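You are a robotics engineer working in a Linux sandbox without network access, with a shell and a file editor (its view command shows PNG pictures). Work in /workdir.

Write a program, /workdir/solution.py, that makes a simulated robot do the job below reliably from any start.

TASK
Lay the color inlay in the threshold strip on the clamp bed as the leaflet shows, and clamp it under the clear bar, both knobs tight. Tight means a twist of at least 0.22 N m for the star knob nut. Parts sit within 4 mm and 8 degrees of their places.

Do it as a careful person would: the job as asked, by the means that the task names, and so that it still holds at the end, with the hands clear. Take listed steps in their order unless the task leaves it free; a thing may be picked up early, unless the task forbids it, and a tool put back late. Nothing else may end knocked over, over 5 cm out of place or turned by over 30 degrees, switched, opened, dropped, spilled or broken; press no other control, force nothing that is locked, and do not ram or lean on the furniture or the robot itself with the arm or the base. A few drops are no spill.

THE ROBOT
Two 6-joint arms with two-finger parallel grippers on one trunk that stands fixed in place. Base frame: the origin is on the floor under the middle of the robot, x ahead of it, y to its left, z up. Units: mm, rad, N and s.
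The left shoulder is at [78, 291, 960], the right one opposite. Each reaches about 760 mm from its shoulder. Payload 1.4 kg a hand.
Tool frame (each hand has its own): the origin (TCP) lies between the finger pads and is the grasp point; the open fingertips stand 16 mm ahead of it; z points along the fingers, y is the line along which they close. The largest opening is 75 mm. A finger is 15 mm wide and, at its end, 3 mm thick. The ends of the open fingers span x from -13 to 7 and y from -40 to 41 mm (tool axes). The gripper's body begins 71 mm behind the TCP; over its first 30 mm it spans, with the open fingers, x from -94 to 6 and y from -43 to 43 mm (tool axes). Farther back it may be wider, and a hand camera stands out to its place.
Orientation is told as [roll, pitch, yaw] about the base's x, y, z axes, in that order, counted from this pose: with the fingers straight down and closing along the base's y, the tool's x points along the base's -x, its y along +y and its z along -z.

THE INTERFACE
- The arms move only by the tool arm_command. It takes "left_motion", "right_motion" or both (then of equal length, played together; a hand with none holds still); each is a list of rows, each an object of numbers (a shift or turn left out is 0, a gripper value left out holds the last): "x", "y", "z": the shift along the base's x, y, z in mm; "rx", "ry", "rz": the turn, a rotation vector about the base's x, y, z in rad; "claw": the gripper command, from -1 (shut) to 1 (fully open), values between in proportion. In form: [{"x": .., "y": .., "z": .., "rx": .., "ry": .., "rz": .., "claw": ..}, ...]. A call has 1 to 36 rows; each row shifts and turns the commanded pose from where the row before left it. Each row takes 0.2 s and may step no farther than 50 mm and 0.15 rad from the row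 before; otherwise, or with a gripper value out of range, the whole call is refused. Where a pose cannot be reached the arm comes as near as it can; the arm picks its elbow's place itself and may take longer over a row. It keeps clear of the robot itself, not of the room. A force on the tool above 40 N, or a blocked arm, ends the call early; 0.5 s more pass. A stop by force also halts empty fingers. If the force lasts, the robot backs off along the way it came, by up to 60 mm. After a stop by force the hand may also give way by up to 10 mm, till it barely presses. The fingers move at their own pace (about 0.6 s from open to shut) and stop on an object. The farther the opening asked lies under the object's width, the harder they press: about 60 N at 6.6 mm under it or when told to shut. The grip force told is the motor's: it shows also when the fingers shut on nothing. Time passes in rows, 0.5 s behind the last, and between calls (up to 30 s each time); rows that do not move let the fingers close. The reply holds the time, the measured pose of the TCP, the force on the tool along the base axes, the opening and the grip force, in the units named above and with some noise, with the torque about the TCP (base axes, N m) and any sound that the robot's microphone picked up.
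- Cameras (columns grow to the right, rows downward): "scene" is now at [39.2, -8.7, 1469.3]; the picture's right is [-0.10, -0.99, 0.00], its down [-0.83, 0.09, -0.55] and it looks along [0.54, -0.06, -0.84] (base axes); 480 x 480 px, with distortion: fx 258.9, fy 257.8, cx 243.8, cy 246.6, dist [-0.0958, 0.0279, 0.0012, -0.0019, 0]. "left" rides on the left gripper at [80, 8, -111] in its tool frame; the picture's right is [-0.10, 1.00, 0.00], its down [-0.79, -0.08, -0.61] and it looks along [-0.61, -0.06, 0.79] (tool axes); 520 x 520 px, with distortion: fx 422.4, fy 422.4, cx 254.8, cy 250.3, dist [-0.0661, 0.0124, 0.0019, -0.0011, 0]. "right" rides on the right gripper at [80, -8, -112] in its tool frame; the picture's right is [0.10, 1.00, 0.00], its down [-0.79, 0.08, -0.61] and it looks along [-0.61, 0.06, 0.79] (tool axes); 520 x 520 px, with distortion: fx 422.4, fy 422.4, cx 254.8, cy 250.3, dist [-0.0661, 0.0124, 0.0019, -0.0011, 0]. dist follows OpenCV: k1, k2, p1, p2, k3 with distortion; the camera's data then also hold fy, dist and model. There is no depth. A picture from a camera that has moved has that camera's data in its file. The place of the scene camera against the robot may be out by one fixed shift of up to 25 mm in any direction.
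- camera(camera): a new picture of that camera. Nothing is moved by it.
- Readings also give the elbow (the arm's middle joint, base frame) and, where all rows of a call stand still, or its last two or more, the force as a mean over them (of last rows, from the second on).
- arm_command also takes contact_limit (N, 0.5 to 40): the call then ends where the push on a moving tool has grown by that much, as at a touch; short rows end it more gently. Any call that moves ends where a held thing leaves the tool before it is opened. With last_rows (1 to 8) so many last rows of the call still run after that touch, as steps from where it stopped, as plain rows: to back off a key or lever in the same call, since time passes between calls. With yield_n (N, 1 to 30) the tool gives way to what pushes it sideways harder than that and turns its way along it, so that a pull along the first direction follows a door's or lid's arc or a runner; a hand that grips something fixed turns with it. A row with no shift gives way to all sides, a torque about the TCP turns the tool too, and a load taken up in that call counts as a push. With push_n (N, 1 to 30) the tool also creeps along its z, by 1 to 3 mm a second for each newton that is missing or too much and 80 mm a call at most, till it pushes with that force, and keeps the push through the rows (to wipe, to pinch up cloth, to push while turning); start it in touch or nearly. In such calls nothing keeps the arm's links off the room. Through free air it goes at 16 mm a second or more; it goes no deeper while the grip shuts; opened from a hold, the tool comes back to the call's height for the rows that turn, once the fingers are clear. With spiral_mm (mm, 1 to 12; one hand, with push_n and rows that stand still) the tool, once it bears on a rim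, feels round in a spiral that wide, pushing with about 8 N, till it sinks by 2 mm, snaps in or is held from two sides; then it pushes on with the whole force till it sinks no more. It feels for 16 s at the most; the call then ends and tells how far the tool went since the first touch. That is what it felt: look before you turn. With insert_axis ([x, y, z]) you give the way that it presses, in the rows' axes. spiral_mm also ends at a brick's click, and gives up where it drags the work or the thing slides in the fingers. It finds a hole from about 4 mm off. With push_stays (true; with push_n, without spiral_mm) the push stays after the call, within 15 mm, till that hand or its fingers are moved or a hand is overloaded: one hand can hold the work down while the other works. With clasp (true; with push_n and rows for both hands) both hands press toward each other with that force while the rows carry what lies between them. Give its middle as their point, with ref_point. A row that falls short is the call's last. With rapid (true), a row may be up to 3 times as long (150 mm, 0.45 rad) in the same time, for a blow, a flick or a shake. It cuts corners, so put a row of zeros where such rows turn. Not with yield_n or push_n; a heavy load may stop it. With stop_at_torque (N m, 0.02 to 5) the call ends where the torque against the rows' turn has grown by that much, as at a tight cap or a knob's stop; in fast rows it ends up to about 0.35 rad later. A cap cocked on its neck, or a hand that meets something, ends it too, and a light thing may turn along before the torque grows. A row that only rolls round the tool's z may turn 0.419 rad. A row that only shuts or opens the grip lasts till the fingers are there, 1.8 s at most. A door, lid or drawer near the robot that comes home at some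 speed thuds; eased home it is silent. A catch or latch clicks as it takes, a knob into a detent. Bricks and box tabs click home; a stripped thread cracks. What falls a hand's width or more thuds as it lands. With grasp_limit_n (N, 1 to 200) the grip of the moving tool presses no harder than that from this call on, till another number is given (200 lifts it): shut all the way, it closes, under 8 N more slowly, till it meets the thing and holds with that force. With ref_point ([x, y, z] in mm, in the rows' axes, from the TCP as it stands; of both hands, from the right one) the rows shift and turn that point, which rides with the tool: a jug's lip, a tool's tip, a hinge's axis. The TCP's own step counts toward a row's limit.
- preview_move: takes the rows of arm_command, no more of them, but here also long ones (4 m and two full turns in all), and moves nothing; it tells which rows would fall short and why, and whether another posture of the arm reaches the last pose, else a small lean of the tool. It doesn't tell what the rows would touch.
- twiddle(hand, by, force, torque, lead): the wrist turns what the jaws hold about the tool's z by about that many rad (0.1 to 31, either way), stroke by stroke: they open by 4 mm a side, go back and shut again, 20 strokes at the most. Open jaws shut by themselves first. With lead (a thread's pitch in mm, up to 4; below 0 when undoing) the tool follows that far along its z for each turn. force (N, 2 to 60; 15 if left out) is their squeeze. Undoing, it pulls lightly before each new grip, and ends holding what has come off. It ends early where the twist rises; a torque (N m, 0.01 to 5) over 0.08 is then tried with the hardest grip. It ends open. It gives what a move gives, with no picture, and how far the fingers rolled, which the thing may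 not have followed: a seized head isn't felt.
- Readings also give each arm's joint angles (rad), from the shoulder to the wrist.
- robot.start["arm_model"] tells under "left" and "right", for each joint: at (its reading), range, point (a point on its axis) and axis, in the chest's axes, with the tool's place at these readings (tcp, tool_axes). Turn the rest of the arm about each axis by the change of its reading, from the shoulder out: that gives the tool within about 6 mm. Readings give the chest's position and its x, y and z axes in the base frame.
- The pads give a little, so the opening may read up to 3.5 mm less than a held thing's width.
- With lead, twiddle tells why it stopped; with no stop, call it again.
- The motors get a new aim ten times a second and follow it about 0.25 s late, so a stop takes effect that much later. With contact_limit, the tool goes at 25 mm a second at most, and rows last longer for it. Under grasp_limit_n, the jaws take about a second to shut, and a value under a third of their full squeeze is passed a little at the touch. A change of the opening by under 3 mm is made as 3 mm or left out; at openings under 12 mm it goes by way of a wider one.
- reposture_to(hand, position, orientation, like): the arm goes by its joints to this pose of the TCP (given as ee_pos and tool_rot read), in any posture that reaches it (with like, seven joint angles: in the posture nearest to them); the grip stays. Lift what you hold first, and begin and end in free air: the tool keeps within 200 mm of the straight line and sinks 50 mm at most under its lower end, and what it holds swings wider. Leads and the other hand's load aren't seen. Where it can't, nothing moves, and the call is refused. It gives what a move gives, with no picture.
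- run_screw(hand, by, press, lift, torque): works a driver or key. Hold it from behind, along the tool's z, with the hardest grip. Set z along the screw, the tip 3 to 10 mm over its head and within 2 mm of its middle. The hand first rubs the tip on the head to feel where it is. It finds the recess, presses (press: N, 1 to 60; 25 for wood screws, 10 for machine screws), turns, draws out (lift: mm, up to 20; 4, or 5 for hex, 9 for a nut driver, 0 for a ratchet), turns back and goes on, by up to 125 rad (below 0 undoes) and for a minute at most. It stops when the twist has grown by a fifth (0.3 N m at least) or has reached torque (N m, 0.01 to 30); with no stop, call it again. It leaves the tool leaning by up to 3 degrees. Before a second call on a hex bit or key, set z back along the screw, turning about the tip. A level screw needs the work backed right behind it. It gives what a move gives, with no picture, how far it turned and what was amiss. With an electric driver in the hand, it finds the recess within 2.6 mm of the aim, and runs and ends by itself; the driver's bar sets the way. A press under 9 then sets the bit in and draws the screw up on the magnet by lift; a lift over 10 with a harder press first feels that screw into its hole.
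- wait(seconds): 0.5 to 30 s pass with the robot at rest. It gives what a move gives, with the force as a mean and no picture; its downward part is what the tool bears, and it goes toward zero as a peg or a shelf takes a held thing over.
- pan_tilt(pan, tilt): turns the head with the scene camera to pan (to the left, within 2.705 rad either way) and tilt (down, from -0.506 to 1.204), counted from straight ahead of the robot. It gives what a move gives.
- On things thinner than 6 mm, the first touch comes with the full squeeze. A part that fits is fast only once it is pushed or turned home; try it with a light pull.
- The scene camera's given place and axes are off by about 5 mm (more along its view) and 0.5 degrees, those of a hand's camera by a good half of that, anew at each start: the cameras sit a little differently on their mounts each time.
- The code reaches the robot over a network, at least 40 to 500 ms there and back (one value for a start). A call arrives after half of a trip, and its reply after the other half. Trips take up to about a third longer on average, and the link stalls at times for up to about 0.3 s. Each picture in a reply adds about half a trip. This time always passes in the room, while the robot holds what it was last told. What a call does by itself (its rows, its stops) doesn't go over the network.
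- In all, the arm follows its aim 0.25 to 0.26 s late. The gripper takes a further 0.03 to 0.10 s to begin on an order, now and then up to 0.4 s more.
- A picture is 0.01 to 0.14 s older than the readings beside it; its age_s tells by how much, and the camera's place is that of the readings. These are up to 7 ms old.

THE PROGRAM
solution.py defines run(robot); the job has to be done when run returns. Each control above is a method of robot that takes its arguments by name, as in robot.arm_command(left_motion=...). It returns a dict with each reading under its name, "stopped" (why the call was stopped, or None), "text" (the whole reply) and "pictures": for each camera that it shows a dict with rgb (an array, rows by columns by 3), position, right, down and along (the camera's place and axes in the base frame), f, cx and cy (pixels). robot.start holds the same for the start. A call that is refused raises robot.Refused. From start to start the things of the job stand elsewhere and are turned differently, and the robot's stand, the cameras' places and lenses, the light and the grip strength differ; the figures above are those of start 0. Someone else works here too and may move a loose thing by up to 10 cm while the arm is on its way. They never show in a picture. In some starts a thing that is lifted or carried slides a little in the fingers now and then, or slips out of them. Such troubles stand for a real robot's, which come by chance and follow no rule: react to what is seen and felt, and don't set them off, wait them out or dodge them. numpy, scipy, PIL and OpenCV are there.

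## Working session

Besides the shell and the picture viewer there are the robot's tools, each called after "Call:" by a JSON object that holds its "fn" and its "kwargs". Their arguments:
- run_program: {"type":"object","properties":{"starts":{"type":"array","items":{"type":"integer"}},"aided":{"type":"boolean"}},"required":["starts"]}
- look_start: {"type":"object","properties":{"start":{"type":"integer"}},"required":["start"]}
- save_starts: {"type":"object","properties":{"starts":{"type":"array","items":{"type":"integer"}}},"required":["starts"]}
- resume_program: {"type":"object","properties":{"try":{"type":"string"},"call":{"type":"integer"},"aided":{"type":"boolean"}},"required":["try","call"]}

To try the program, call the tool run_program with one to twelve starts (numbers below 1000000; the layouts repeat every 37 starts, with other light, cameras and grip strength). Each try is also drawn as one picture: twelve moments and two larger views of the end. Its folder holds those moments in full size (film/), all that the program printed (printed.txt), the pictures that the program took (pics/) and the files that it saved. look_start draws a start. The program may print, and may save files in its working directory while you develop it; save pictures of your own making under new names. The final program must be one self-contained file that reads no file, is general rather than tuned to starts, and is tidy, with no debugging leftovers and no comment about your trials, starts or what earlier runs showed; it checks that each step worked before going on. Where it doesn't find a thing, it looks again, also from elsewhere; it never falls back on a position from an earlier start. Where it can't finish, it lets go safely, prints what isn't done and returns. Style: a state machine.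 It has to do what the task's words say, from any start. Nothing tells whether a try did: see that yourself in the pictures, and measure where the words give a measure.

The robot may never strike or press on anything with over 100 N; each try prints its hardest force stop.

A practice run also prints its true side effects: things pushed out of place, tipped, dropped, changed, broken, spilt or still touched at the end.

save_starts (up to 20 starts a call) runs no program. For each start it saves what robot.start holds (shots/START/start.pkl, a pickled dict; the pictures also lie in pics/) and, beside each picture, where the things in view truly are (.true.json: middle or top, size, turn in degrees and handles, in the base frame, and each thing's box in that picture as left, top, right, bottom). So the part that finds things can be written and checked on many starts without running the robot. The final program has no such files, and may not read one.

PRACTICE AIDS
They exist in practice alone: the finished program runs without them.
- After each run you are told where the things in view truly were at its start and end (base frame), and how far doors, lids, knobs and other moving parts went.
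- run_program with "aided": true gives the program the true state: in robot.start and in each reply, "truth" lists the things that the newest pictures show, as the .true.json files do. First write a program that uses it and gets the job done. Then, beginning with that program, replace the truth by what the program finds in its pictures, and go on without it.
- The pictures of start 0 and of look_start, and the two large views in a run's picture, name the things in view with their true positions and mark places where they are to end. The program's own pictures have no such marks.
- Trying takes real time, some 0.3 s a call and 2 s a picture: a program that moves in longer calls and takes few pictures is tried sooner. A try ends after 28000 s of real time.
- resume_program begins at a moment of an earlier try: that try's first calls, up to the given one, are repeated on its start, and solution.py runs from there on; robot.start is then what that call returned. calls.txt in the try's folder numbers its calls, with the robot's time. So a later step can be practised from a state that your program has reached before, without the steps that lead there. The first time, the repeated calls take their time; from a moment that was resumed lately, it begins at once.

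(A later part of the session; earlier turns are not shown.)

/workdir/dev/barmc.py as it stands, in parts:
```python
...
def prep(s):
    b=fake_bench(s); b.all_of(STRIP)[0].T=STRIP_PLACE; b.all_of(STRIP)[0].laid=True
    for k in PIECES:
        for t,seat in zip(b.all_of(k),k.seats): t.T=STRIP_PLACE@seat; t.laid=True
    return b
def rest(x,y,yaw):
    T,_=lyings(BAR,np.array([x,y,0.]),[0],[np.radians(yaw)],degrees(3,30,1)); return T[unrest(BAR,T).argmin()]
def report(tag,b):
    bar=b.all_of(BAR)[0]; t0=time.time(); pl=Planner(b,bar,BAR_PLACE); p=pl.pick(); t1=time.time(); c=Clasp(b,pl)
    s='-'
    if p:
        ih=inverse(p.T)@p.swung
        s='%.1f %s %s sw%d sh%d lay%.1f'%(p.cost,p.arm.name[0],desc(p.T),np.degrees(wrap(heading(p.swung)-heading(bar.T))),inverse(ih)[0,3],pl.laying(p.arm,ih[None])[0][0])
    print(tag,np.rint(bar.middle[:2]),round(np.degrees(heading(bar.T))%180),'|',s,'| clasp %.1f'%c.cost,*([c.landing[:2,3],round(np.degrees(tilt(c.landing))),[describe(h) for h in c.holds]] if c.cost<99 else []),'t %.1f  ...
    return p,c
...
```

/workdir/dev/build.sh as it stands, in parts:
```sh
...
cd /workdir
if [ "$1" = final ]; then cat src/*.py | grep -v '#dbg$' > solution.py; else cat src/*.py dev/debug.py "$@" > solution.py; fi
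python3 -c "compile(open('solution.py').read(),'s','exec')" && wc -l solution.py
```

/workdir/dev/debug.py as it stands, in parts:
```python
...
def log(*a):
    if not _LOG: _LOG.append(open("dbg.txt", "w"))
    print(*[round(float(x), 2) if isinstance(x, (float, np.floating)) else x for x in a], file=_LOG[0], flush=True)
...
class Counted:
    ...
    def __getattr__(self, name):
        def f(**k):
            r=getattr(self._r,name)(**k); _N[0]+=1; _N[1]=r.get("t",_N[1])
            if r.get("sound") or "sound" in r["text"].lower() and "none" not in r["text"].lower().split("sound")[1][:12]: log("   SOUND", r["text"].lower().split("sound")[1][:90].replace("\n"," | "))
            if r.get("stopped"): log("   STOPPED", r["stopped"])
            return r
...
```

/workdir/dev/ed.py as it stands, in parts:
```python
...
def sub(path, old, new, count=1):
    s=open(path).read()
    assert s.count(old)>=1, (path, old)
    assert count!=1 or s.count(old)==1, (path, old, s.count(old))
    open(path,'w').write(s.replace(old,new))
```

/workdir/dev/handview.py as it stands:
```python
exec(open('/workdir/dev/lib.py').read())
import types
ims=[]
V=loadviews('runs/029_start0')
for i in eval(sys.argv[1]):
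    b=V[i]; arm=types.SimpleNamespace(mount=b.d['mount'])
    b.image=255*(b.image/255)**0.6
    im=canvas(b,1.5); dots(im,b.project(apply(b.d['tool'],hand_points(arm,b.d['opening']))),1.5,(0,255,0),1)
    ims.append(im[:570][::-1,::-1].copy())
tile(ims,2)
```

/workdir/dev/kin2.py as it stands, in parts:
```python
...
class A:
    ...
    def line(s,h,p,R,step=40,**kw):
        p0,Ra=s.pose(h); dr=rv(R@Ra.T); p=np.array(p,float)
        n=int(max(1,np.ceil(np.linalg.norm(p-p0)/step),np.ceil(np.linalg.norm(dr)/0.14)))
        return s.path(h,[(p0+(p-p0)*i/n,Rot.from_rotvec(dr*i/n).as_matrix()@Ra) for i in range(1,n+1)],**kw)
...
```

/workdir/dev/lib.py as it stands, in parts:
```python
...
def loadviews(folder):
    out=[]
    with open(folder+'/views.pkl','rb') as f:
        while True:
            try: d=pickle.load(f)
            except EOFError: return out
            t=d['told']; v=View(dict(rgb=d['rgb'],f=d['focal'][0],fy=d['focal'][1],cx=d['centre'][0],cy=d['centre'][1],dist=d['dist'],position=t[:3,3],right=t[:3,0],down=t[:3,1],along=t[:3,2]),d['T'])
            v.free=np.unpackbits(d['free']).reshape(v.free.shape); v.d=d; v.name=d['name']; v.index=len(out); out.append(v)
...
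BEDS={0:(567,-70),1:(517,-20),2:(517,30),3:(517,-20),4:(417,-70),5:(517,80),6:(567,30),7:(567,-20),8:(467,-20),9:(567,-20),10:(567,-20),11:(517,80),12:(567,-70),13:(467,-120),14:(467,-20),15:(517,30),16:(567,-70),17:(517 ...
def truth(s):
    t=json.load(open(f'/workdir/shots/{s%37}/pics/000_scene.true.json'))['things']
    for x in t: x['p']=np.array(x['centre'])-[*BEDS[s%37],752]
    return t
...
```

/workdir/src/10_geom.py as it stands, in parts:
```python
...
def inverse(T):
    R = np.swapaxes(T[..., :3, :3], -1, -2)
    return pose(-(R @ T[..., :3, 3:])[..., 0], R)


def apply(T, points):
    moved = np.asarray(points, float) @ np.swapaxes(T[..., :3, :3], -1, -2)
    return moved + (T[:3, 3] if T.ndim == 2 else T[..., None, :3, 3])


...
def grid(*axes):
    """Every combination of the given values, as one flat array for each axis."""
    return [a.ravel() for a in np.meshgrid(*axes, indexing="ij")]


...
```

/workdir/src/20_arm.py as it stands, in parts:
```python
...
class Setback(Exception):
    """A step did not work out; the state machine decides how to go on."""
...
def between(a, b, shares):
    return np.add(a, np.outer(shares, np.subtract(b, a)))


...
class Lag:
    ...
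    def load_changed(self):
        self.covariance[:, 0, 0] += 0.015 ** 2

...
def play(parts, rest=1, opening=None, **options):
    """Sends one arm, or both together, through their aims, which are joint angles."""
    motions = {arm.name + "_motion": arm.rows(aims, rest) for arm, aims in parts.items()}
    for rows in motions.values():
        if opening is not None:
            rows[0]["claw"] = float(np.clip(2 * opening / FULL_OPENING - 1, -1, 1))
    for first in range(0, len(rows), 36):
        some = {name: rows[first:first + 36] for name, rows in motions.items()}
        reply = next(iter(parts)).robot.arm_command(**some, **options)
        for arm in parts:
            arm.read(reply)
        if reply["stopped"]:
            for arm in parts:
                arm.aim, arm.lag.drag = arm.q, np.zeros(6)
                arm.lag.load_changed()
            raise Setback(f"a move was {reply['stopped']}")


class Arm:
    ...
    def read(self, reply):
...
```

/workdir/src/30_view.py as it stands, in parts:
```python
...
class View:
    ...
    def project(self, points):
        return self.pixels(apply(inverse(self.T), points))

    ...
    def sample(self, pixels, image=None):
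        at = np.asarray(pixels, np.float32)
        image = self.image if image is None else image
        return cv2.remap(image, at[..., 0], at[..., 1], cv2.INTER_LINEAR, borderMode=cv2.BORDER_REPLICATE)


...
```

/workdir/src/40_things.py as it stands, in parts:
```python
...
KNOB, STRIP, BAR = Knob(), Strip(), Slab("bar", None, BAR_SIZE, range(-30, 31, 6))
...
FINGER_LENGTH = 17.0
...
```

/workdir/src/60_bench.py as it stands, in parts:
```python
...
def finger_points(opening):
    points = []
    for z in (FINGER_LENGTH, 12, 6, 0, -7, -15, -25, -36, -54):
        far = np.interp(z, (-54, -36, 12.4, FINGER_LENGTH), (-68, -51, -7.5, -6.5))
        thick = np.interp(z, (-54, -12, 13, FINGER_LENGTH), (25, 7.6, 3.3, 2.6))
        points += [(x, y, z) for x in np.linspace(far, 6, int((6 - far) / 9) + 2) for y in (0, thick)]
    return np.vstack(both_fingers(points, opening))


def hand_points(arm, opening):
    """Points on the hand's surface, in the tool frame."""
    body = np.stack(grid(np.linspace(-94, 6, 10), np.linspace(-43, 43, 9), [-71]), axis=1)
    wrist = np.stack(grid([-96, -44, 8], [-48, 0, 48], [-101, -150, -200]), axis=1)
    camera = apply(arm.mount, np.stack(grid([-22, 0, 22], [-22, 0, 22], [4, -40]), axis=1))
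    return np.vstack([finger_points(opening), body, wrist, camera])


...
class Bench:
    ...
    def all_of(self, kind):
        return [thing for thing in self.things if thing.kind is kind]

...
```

```bash
cd /workdir && grep -v "^     move" runs/030_start0/dbg.txt | grep -v "^left_\|^chest\|^head\|elbow\|_moment\|finger_force\|grip_width" | cut -c1-420; sed -i 's/029_start0/030_start0/' dev/handview.py; python3 dev/handview.py "[0,2,3,4]"
```

```text
obs y-90 l-48 r0 [-125.9  102.6  287. ] 0.04
tow [155.5 -32.1   9.7] y-74 l0 r50 1.8420163706380956 [14.5]
look 8 right (1.0, 6) at [145.7 -33.5  69.2] moved [0. 0. 0. 0. 0. 0.]
  truth [([721.0, -102.0, 755.0], 106.0, 8)]
     press [-1.4 -1.1 -2.4 -0.4  0.5  0. ]
  truth [([721.0, -102.0, 755.0], 106.0, 8)]
  towed [ 1.9 -2.3 -1.6  0.2 -0.2  0. ]
  truth [([720.0, -102.0, 755.0], 106.0, 9)]
  towed [-0.6 -4.2 -7.9 -0.4  0.9 -0.5]
  truth [([720.0, -102.0, 755.0], 106.0, 9)]
  towed [ -2.7  -4.3 -10.1  -0.7   1.3  -0.3]
  truth [([720.0, -102.0, 755.0], 106.0, 9)]
  truth [([720.0, -102.0, 755.0], 106.0, 9)]
t: 257.1
right_ee_pos: [654.9, -100.9, 882.7]
right_tool_rot: [0.85, -0.004, -1.279]
right_wrist_force: [-0.4, -0.4, -1.4]
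right_joint angles: [0.244, 0.827, 0.0, 1.379, 0.087, 1.538, 1.538]
right joints allow a turn about the tool's z of: [0.349, -3.665]
None
t: 258.6
right_ee_pos: [742.4, -100.6, 895.6]
right_tool_rot: [0.876, -0.004, -1.288]
right_wrist_force: [1.1, 0.5, 0.8]
right_joint angles: [0.209, 1.354, 0.0, 0.326, 0.586, 1.517, 1.522]
right hand out of reach, approached as far as the arm can: row 4 (row 4: the arm is stretched; short by 16.0 mm and 0.0 rad)
right joints allow a turn about the tool's z of: [0.0, 0.0]
None
t: 260.1
right_ee_pos: [689.7, -103.0, 881.5]
right_tool_rot: [0.852, -0.002, -1.279]
right_wrist_force: [4.1, 0.3, -1.3]
right_joint angles: [0.223, 0.969, 0.0, 1.121, 0.201, 1.522, 1.525]
right joints allow a turn about the tool's z of: [0.524, -3.665]
```

View /tmp/m.png

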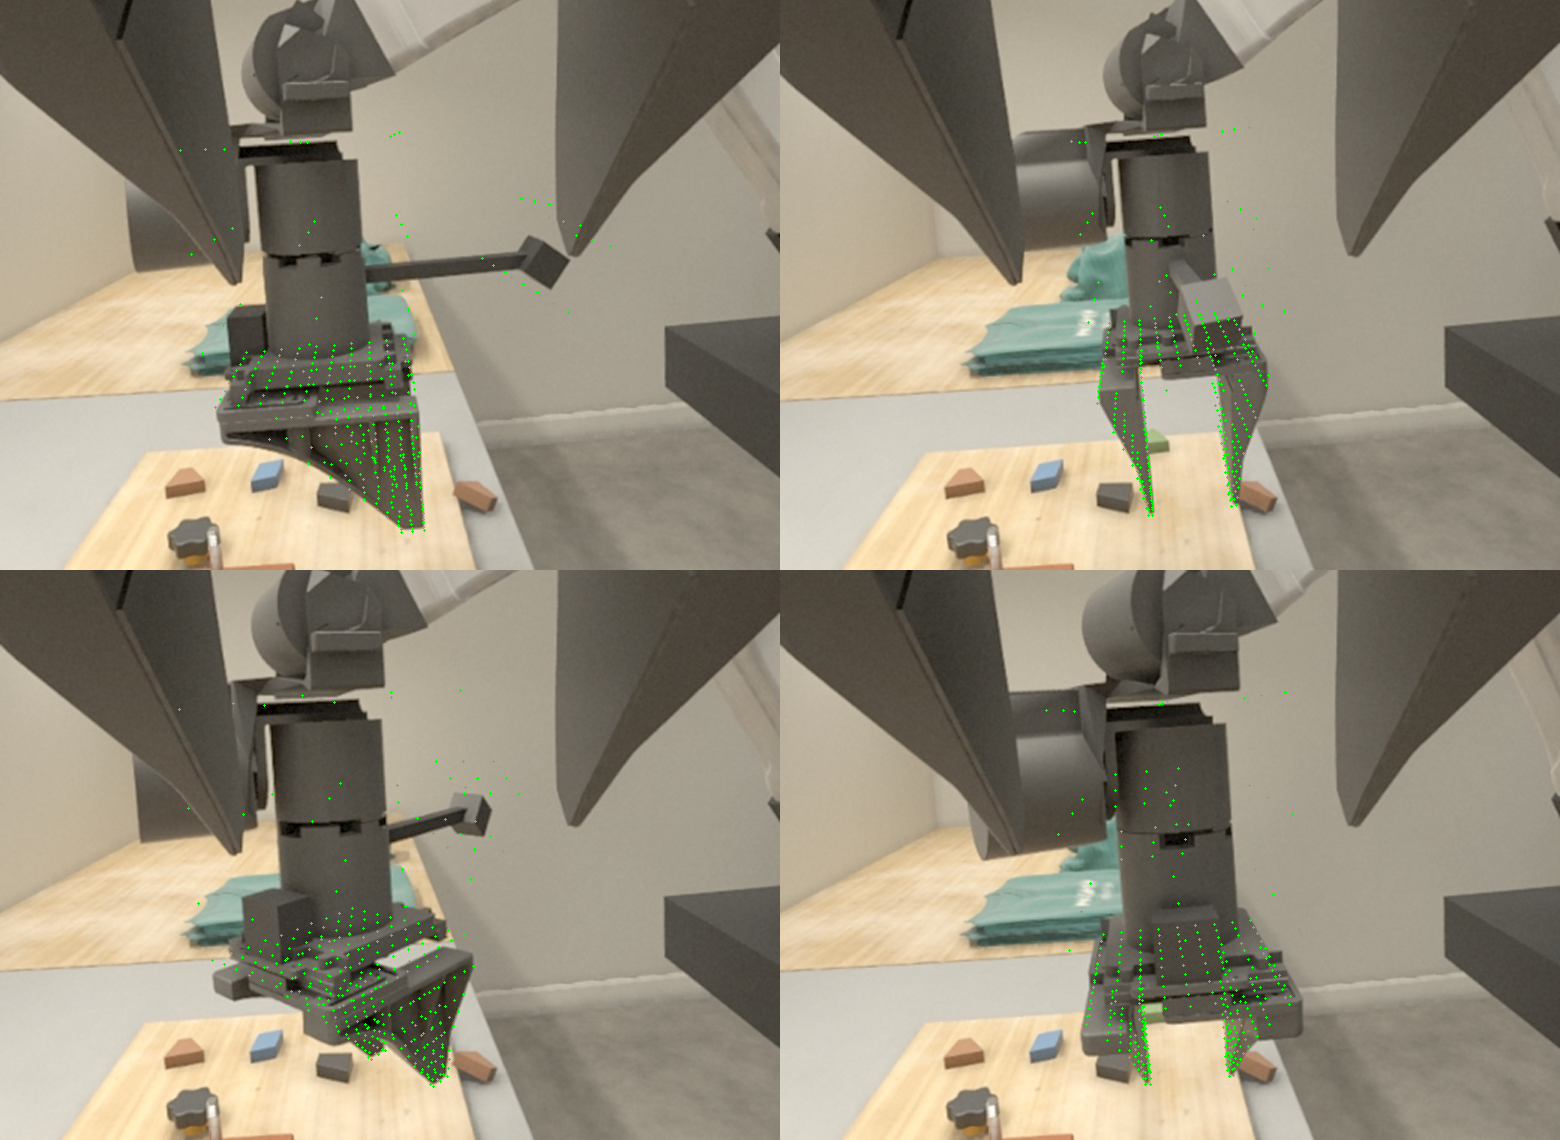

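```bash
cd /workdir
cat > /tmp/h.py <<'E'
exec(open('/workdir/dev/lib.py').read())
V=loadviews('/workdir/runs/030_start0')
ims=[]
# orthographic resampling on planes of the tool frame
def plane(v,f,a,b,s=4):
    A,B=np.meshgrid(np.arange(*a,1/s),np.arange(*b,1/s))
    P=apply(v.d['tool'],f(A,B).reshape(-1,3)); im=v.sample(v.project(P).reshape(*A.shape,2))
    im=(255*(im/255)**0.55)[:,:,::-1].astype(np.uint8).copy()
    for x in range(-200,200,20):
        if a[0]<=x<a[1]: cv2.line(im,(int((x-a[0])*s),0),(int((x-a[0])*s),2000),(0,160,0),1); cv2.putText(im,str(x),(int((x-a[0])*s)+2,12),0,.4,(0,0,255))
        if b[0]<=x<b[1]: cv2.line(im,(0,int((x-b[0])*s)),(2000,int((x-b[0])*s)),(0,160,0),1); cv2.putText(im,str(x),(2,int((x-b[0])*s)-2),0,.4,(0,0,255))
    return im
v=V[0]; e=apply(inverse(v.d['tool']),v.T[:3,3]); print(e)
ims.append(plane(v,lambda A,B: np.stack([A,0*A+np.interp(B,(-75,-70,-54,-12,13),(0,48,48,30,26)),B],-1),(-110,110),(-210,25)))
v=V[2]; e=apply(inverse(v.d['tool']),v.T[:3,3]); print(e)
ims.append(plane(v,lambda A,B: np.stack([np.where(B>-72,6,-44),A,B],-1),(-80,80),(-210,25)))
cv2.imwrite('/tmp/m.png',np.hstack(ims))
for s in range(20):
    b=[t for t in truth(s) if 'bar' in t['name']][0]; y=math.radians(b['yaw']); d=168*np.array([math.cos(y),math.sin(y)])*np.sign(math.sin(y))
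    c=np.array(b['centre'][:2]); print(s,'bed',BEDS[s],'bench',b['p'],'yaw',(b['yaw'])%180-90,'tilt',b['tilt'],'base',c,'L',np.rint(c+d),'R',np.rint(c-d))
E
python3 /tmp/h.py
```

```text
[  -9.8  350.9 -194.6]
[ 349.    16.2 -195.6]
0 bed (567, -70) bench [154. -32.   3.] yaw 16.0 tilt 8 base [ 721. -102.] L [675.  59.] R [ 767. -263.]
1 bed (517, -20) bench [130. -34.   6.] yaw 6.0 tilt 0 base [647. -54.] L [629. 113.] R [ 665. -221.]
2 bed (517, 30) bench [193. -78.  -6.] yaw 0.0 tilt 0 base [710. -48.] L [710. 120.] R [ 710. -216.]
3 bed (517, -20) bench [100.   0.   6.] yaw 0.0 tilt 0 base [617. -20.] L [617. 148.] R [ 617. -188.]
4 bed (417, -70) bench [161. 141.   3.] yaw -18.0 tilt 7 base [578.  71.] L [630. 231.] R [526. -89.]
5 bed (517, 80) bench [100.   0.   6.] yaw 0.0 tilt 0 base [617.  80.] L [617. 248.] R [617. -88.]
6 bed (567, 30) bench [118. -34.   6.] yaw -5.0 tilt 0 base [685.  -4.] L [700. 163.] R [ 670. -171.]
7 bed (567, -20) bench [162. -65.   2.] yaw 13.0 tilt 9 base [729. -85.] L [691.  79.] R [ 767. -249.]
8 bed (467, -20) bench [ 168. -116.   -6.] yaw -1.0 tilt 0 base [ 635. -136.] L [638.  32.] R [ 632. -304.]
9 bed (567, -20) bench [ 136. -160.    6.] yaw -14.0 tilt 12 base [ 703. -180.] L [744. -17.] R [ 662. -343.]
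10 bed (567, -20) bench [159.  14.   3.] yaw 15.0 tilt 8 base [726.  -6.] L [683. 156.] R [ 769. -168.]
11 bed (517, 80) bench [ 96. 109.   6.] yaw -5.0 tilt 0 base [613. 189.] L [628. 356.] R [598.  22.]
12 bed (567, -70) bench [ 143. -162.    5.] yaw -20.0 tilt 9 base [ 710. -232.] L [767. -74.] R [ 653. -390.]
13 bed (467, -120) bench [130.  10.   6.] yaw -4.0 tilt 0 base [ 597. -110.] L [609.  58.] R [ 585. -278.]
14 bed (467, -20) bench [145.  -2.   3.] yaw -5.0 tilt 17 base [612. -22.] L [627. 145.] R [ 597. -189.]
15 bed (517, 30) bench [100.   0.   6.] yaw 0.0 tilt 0 base [617.  30.] L [617. 198.] R [ 617. -138.]
16 bed (567, -70) bench [100.   0.   6.] yaw 0.0 tilt 0 base [667. -70.] L [667.  98.] R [ 667. -238.]
17 bed (517, 30) bench [100.   0.   6.] yaw 0.0 tilt 0 base [617.  30.] L [617. 198.] R [ 617. -138.]
18 bed (467, 80) bench [167.  -2.   2.] yaw 16.0 tilt 7 base [634.  78.] L [588. 239.] R [680. -83.]
19 bed (517, -70) bench [128. -17.   6.] yaw -1.0 tilt 0 base [645. -87.] L [648.  81.] R [ 642. -255.]
```

View /tmp/m.png

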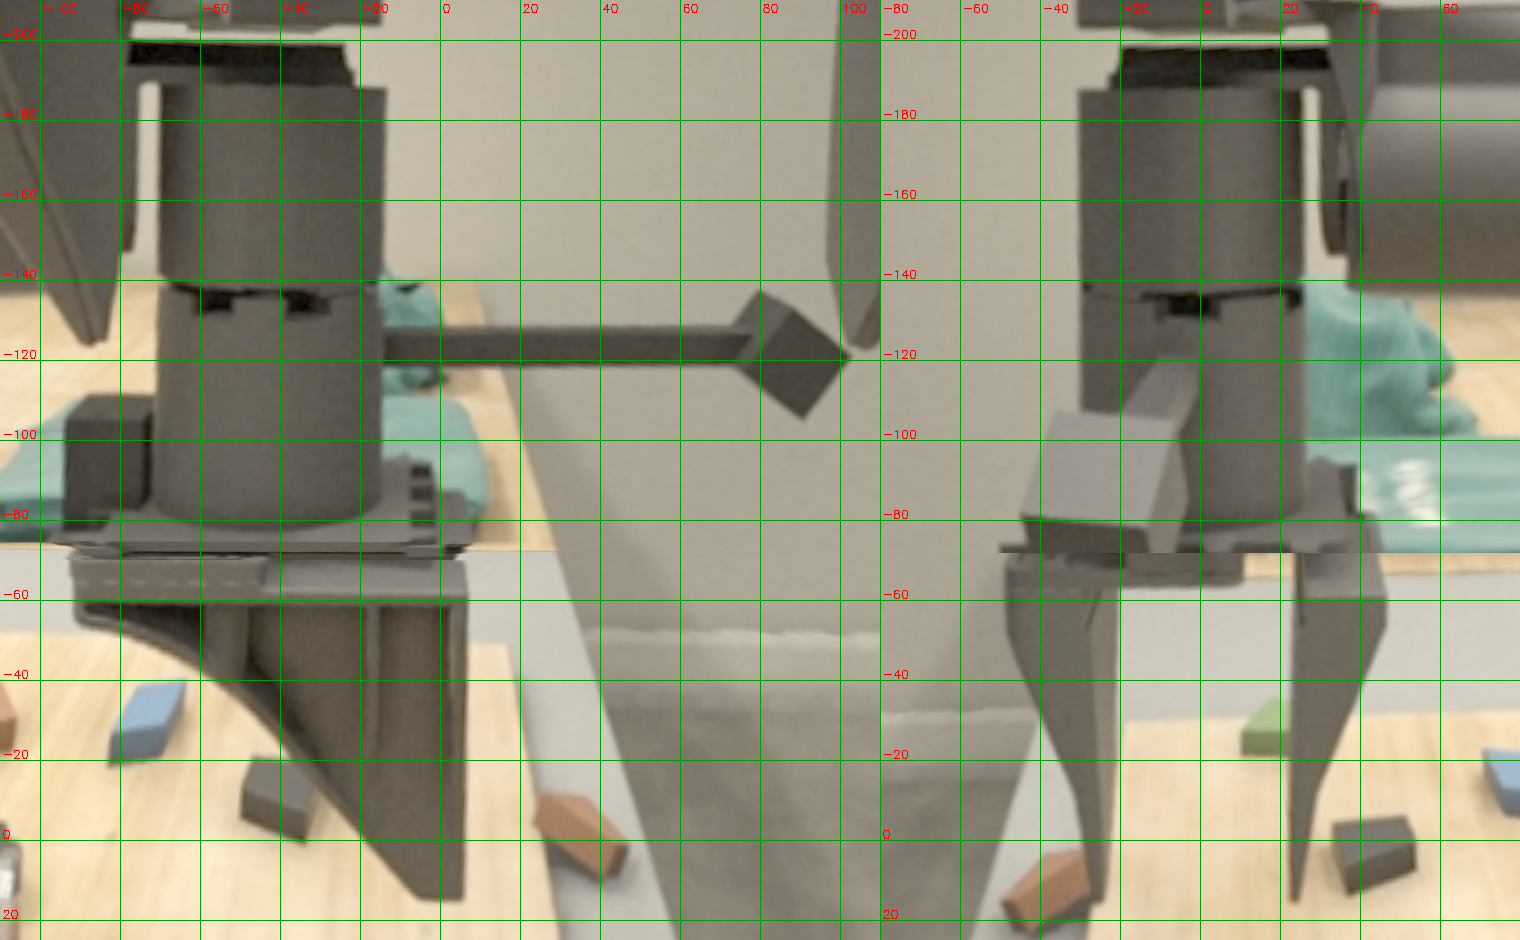

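```bash
cd /workdir && cat dev/fake.py dev/barmc.py && python3 - <<'E'
exec(open('dev/ed.py').read())
sub('src/60_bench.py','''    for z in (FINGER_LENGTH, 12, 6, 0, -7, -15, -25, -36, -54):
        far = np.interp(z, (-54, -36, 12.4, FINGER_LENGTH), (-68, -51, -7.5, -6.5))''','''    for z in (FINGER_LENGTH, 12, 6, 0, -7, -15, -25, -36, -47, -54, -70):
        far = np.interp(z, (-54, -47, -36, 12.4, FINGER_LENGTH), (-93, -70, -52, -7.5, -6.5))''')
sub('src/60_bench.py','''    body = np.stack(grid(np.linspace(-94, 6, 10), np.linspace(-43, 43, 9), [-71]), axis=1)
    wrist = np.stack(grid([-96, -44, 8], [-48, 0, 48], [-101, -150, -200]), axis=1)
    camera = apply(arm.mount, np.stack(grid([-22, 0, 22], [-22, 0, 22], [4, -40]), axis=1))
    return np.vstack([finger_points(opening), body, wrist, camera])''','''    body = np.stack(grid(np.linspace(-94, 6, 10), np.linspace(-43, 43, 9), [-71]), axis=1)
    back = np.stack(grid([-95, -44, 7], [-43, 0, 43], [-95]), axis=1)
    wrist = np.stack(grid([-74, -44, -14], [-30, 0, 30], [-120, -145, -170, -200]), axis=1)
    camera = apply(arm.mount, np.stack(grid([-15, 0, 15], [-15, 0, 15], [2, -25]), axis=1))
    return np.vstack([finger_points(opening), body, back, wrist, camera, between((0, 0, -119), (60, 0, -119), (0, 0.5, 1))])''')
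sub('src/20_arm.py','''        if reply["stopped"]:
            for arm in parts:
                arm.aim, arm.lag.drag = arm.q, np.zeros(6)
                arm.lag.load_changed()
            raise Setback(f"a move was {reply['stopped']}")''','''        if reply["stopped"] or "hand out of reach" in reply["text"]:
            for arm in parts:
                arm.aim, arm.lag.drag = arm.q, np.zeros(6)
                arm.lag.load_changed()
            raise Setback(f"a move was {reply['stopped'] or 'cut short'}")''')
sub('dev/debug.py','''            if r.get("stopped"):''','''            odd=[l for l in r["text"].split("\\n") if l and not l.startswith(("t:","left_","right_","chest","head","left joints","right joints"))]
            if odd and name=="arm_command": log("   TEXT",odd)
            if r.get("stopped"):''')
E
python3 dev/handview.py "[0,2,3,4]"
```

```text
exec(open('/workdir/dev/lib.py').read())
QUIET[0]=True
_v=loadviews('/workdir/runs/009_start0'); MOUNTS={x.name:x.d['mount'] for x in _v[1:]}
KN={'star':KNOB,'grooved':STRIP,'clear':BAR,**{p.colour:p for p in PIECES}}
def fake_bench(s):
    class R: start=pickle.load(open(f'/workdir/shots/{s}/start.pkl','rb'))
    b=Bench(R)
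    for a in b.arms: a.mount=MOUNTS[a.name]; a.model=Calibration(a.side,inverse(pose([*BEDS[s],752])))
    for t in truth(s):
        n=t['name'].split()[0]
        if n not in KN: continue
        k=KN[n]; th=[x for x in b.all_of(k) if x.T is None][0]
        yaw=np.radians(t['yaw']+(180 if n in('brown','green','black') else 0))
        if t['tilt']<60: T,_=lyings(k,t['p']*[1,1,0],[0],[yaw],degrees(3,46,1))
        else: T,_=lyings(k,t['p']*[1,1,0],range(1,len(k.rests)),yaw+degrees(-30,30,3),[])
        sc=np.array([abs(np.degrees(tilt(x))-t['tilt'])+abs(apply(x,k.middle)[2]-t['p'][2]) for x in T])
        th.T=T[sc.argmin()]
    return b
def desc(T):
    y=T[:3,1]; yaw=np.arctan2(-y[0],y[1]); roll=np.arcsin(y[2]); z=(rot_z(yaw)@rot_x(roll)).T@T[:3,2]
    return 'y%d l%d r%d'%tuple(np.rint(np.degrees([yaw,np.arctan2(-z[0],-z[2]),roll])))
def snap_bench(run,call):
    s=int(run.split('start')[1]); b=fake_bench(s%37)
    with open(f'/workdir/runs/{run}/snaps.pkl','rb') as f:
        while True:
            n,d=pickle.load(f)
            if n==call: break
    b.bed_redness,b.light=d["red"],d.get("light") or {k:(w,w@TINT-0.02,240.) for k,w in d["wood"].items()}
    for t,x in zip(b.things,d["things"]): t.__dict__.update(x)
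    for a,x in zip(b.arms,d["arms"]):
        a.model.__dict__.update(x["model"]); a.lag.__dict__.update(x["lag"]); a.__dict__.update(x["own"]); a.held=None if x["held"] is None else b.things[x["held"]]
    return b
exec(open('/workdir/dev/fake.py').read())
INL=True
def prep(s):
    b=fake_bench(s); b.all_of(STRIP)[0].T=STRIP_PLACE; b.all_of(STRIP)[0].laid=True
    for k in PIECES:
        for t,seat in zip(b.all_of(k),k.seats): t.T=STRIP_PLACE@seat; t.laid=True
    return b
def rest(x,y,yaw):
    T,_=lyings(BAR,np.array([x,y,0.]),[0],[np.radians(yaw)],degrees(3,30,1)); return T[unrest(BAR,T).argmin()]
def report(tag,b):
    bar=b.all_of(BAR)[0]; t0=time.time(); pl=Planner(b,bar,BAR_PLACE); p=pl.pick(); t1=time.time(); c=Clasp(b,pl)
    s='-'
    if p:
        ih=inverse(p.T)@p.swung
        s='%.1f %s %s sw%d sh%d lay%.1f'%(p.cost,p.arm.name[0],desc(p.T),np.degrees(wrap(heading(p.swung)-heading(bar.T))),inverse(ih)[0,3],pl.laying(p.arm,ih[None])[0][0])
    print(tag,np.rint(bar.middle[:2]),round(np.degrees(heading(bar.T))%180),'|',s,'| clasp %.1f'%c.cost,*([c.landing[:2,3],round(np.degrees(tilt(c.landing))),[describe(h) for h in c.holds]] if c.cost<99 else []),'t %.1f %.1f'%(t1-t0,time.time()-t1),flush=True)
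    return p,c
if __name__=='__main__' and len(sys.argv)<2:
    for s in range(20):
        b=prep(s)
        if b.all_of(BAR)[0].T is not None: report((s,BEDS[s]),b)
```

```bash
cd /workdir && nproc && cat > /tmp/g.py <<'E'
import sys; sys.argv=['x','y']
exec(open('/workdir/dev/barmc.py').read())
from multiprocessing import Pool
def one(a):
    x,y,yaw=a
    b=prep(7)
    for k in b.all_of(KNOB): k.T=None
    b.all_of(BAR)[0].T=rest(x,y+20,yaw); report((567+x,y),b)
if __name__=='__main__':
    with Pool(2) as p: p.map(one,[(x,y,90) for x in (66,82,95,110,152) for y in (0,-80,-160,-240)],1)
E
OMP_NUM_THREADS=1 python3 /tmp/g.py | sort | cut -c1-190
```

```text
2
(633, -160) [  66. -140.] 90 | 5.1 r y-114 l30 r0 sw-23 sh-62 lay0.8 | clasp 3.6 [-122.  -45.] 0 ['y0 l0 r-33', 'y180 l0 r25'] t 3.9 1.8
(633, -240) [  66. -220.] 90 | 4.0 r y-114 l36 r0 sw-23 sh-18 lay1.1 | clasp 10.8 [-122.  -90.] 0 ['y-8 l0 r-38', 'y180 l0 r28'] t 3.7 1.2
(633, -80) [ 66. -60.] 90 | - | clasp 2.1 [-122.  -45.] 0 ['y0 l0 r-30', 'y180 l0 r22'] t 3.3 3.3
(633, 0) [66. 20.] 90 | - | clasp 1.4 [-122.    0.] 0 ['y0 l0 r-25', 'y180 l0 r25'] t 3.5 3.4
(649, -160) [  82. -140.] 90 | - | clasp 3.8 [-123.2  -45. ] 12 ['y0 l0 r-40', 'y180 l0 r28'] t 2.3 2.8
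(649, -240) [  82. -220.] 90 | 9.1 r y60 l-48 r0 sw-29 sh-7 lay4.4 | clasp 9.9 [-122.  -90.] 0 ['y-8 l0 r-42', 'y180 l0 r30'] t 3.4 1.1
(649, -80) [ 82. -60.] 90 | - | clasp 2.9 [-122.  -45.] 0 ['y0 l0 r-28', 'y180 l0 r28'] t 2.5 3.2
(649, 0) [82. 20.] 90 | - | clasp 1.5 [-122.    0.] 0 ['y0 l0 r-28', 'y180 l0 r28'] t 3.1 3.4
(662, -160) [  95. -140.] 90 | 9.5 r y60 l-48 r0 sw-29 sh-27 lay3.4 | clasp 4.1 [-123.2  -45. ] 12 ['y0 l0 r-40', 'y180 l0 r30'] t 3.8 1.9
(662, -240) [  95. -220.] 90 | 9.1 r y60 l-54 r0 sw-29 sh-8 lay3.8 | clasp 13.7 [-122.  -90.] 0 ['y-8 l12 r-40', 'y180 l0 r33'] t 3.4 1.2
(662, -80) [ 95. -60.] 90 | 10.9 r y60 l-48 r0 sw-29 sh-67 lay3.2 | clasp 2.4 [-123.2  -45. ] 12 ['y0 l0 r-35', 'y180 l0 r30'] t 4.1 2.2
(662, 0) [95. 20.] 90 | 14.4 l y-66 l-54 r0 sw24 sh88 lay3.6 | clasp 1.6 [-122.    0.] 0 ['y0 l0 r-30', 'y180 l0 r30'] t 4.3 2.4
(677, -160) [ 110. -140.] 90 | 9.9 r y60 l-54 r0 sw-29 sh-8 lay3.8 | clasp 4.5 [-123.2  -45. ] 12 ['y0 l0 r-45', 'y180 l0 r33'] t 3.8 1.8
(677, -240) [ 110. -220.] 90 | 11.9 r y60 l-54 r0 sw-29 sh-8 lay3.8 | clasp 12.5 [-123.2  -90. ] 12 ['y-8 l0 r-48', 'y180 l0 r38'] t 3.2 1.2
(677, -80) [110. -60.] 90 | 11.0 r y60 l-54 r0 sw-29 sh-48 lay3.6 | clasp 2.7 [-123.2  -45. ] 12 ['y0 l0 r-38', 'y180 l0 r33'] t 3.7 2.0
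(677, 0) [110.  20.] 90 | 15.6 l y-60 l-54 r0 sw29 sh68 lay3.7 | clasp 2.0 [-122.    0.] 0 ['y0 l0 r-33', 'y180 l0 r33'] t 3.6 2.3
(719, -160) [ 152. -140.] 90 | - | clasp 6.8 [-123.2  -45. ] 12 ['y0 l0 r-55', 'y180 l0 r40'] t 2.1 2.3
(719, -240) [ 152. -220.] 90 | - | clasp inf t 1.9 2.0
(719, -80) [152. -60.] 90 | - | clasp 3.9 [-123.2  -45. ] 12 ['y0 l0 r-48', 'y180 l0 r40'] t 1.8 2.5
(719, 0) [152.  20.] 90 | - | clasp 3.0 [-123.2    0. ] 12 ['y0 l0 r-40', 'y180 l0 r40'] t 2.1 3.1
```

```bash
cd /workdir && cat > /tmp/g.py <<'E'
import sys; sys.argv=['x','y']
exec(open('/workdir/dev/barmc.py').read())
from multiprocessing import Pool
def one(s):
    b=prep(s); report('%02d %s'%(s,BEDS[s]),b)
if __name__=='__main__':
    with Pool(2) as p: p.map(one,range(20),1)
E
OMP_NUM_THREADS=1 python3 /tmp/g.py | sort | cut -c1-190
```

```text
00 (567, -70) [154. -32.] 106 | - | clasp 9.4 [-148.5  -45. ] 36 ['y-8 l0 r-53', 'y172 l0 r65'] t 2.2 2.5
01 (517, -20) [130. -34.] 96 | 8.8 r y66 l-54 r0 sw-29 sh-8 lay3.4 | clasp 2.5 [-146.2    0. ] 12 ['y0 l0 r-28', 'y180 l0 r30'] t 6.0 2.5
02 (517, 30) [193. -78.] 90 | - | clasp 3.2 [-124.4    0. ] 24 ['y0 l0 r-42', 'y180 l0 r40'] t 1.8 3.6
03 (517, -20) [100.   0.] 90 | 6.4 r y-96 l24 r10 sw-5 sh22 lay0.5 | clasp 1.6 [-146.2    0. ] 12 ['y0 l0 r-22', 'y180 l0 r20'] t 5.5 2.7
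04 (417, -70) [161. 141.] 72 | 6.9 r y72 l-36 r-3 sw0 sh-48 lay1.9 | clasp inf t 7.4 1.2
05 (517, 80) [100.   0.] 90 | 4.0 l y96 l24 r-10 sw5 sh-2 lay0.3 | clasp 2.4 [-122.  -45.] 0 ['y0 l0 r-20', 'y180 l0 r25'] t 3.1 4.0
06 (567, 30) [118. -34.] 85 | 15.4 r y61 l-54 r0 sw-23 sh68 lay3.7 | clasp 2.5 [-123.2    0. ] 12 ['y0 l0 r-40', 'y180 l0 r33'] t 3.5 2.3
07 (567, -20) [162. -65.] 103 | - | clasp 8.5 [-125.5  -45. ] 36 ['y-8 l0 r-48', 'y172 l0 r65'] t 2.1 2.5
08 (467, -20) [ 168. -116.] 89 | - | clasp 3.5 [-124.4    0. ] 24 ['y0 l0 r-35', 'y180 l0 r22'] t 2.4 3.6
09 (567, -20) [ 136. -160.] 76 | 15.6 r y46 l-54 r2 sw-29 sh8 lay3.6 | clasp inf t 3.7 2.5
10 (567, -20) [159.  14.] 105 | - | clasp 10.1 [-125.5    0. ] 36 ['y0 l0 r-42', 'y172 l0 r65'] t 2.1 2.6
11 (517, 80) [ 96. 109.] 85 | 2.8 l y109 l24 r0 sw23 sh22 lay0.2 | clasp 5.5 [-122.   45.] 0 ['y0 l0 r-25', 'y-172 l6 r30'] t 2.7 3.4
12 (567, -70) [ 143. -162.] 70 | 17.3 r y-116 l36 r12 sw-5 sh-79 lay0.5 | clasp inf t 4.1 1.9
13 (467, -120) [130.  10.] 86 | 1.6 r y-100 l30 r0 sw-5 sh2 lay0.3 | clasp 3.6 [-126.5   45. ] 48 ['y0 l0 r-28', 'y180 l0 r28'] t 3.2 4.0
14 (467, -20) [145.  -2.] 85 | 8.4 r y67 l-48 r7 sw-18 sh-28 lay2.9 | clasp 2.5 [-124.4    0. ] 24 ['y0 l0 r-35', 'y180 l0 r28'] t 5.4 2.5
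15 (517, 30) [100.   0.] 90 | 5.5 l y96 l24 r-10 sw5 sh-62 lay0.2 | clasp 1.7 [-146.2    0. ] 12 ['y0 l0 r-20', 'y180 l0 r22'] t 6.0 3.0
16 (567, -70) [100.   0.] 90 | 13.6 r y60 l-54 r0 sw-29 sh88 lay3.7 | clasp 2.7 [-124.4    0. ] 24 ['y0 l0 r-35', 'y180 l0 r30'] t 3.9 2.6
17 (517, 30) [100.   0.] 90 | 5.5 l y96 l24 r-10 sw5 sh-62 lay0.2 | clasp 1.6 [-122.    0.] 0 ['y0 l0 r-20', 'y180 l0 r22'] t 5.6 2.9
18 (467, 80) [167.  -2.] 106 | 5.6 l y100 l36 r-3 sw-5 sh-59 lay0.4 | clasp 4.2 [-126.5  -45. ] 48 ['y0 l0 r-28', 'y180 l0 r42'] t 5.4 2.4
19 (517, -70) [128. -17.] 89 | 7.8 r y65 l-48 r0 sw-24 sh-27 lay2.8 | clasp 2.8 [-146.2   45. ] 12 ['y0 l0 r-33', 'y180 l0 r25'] t 5.3 2.8
```

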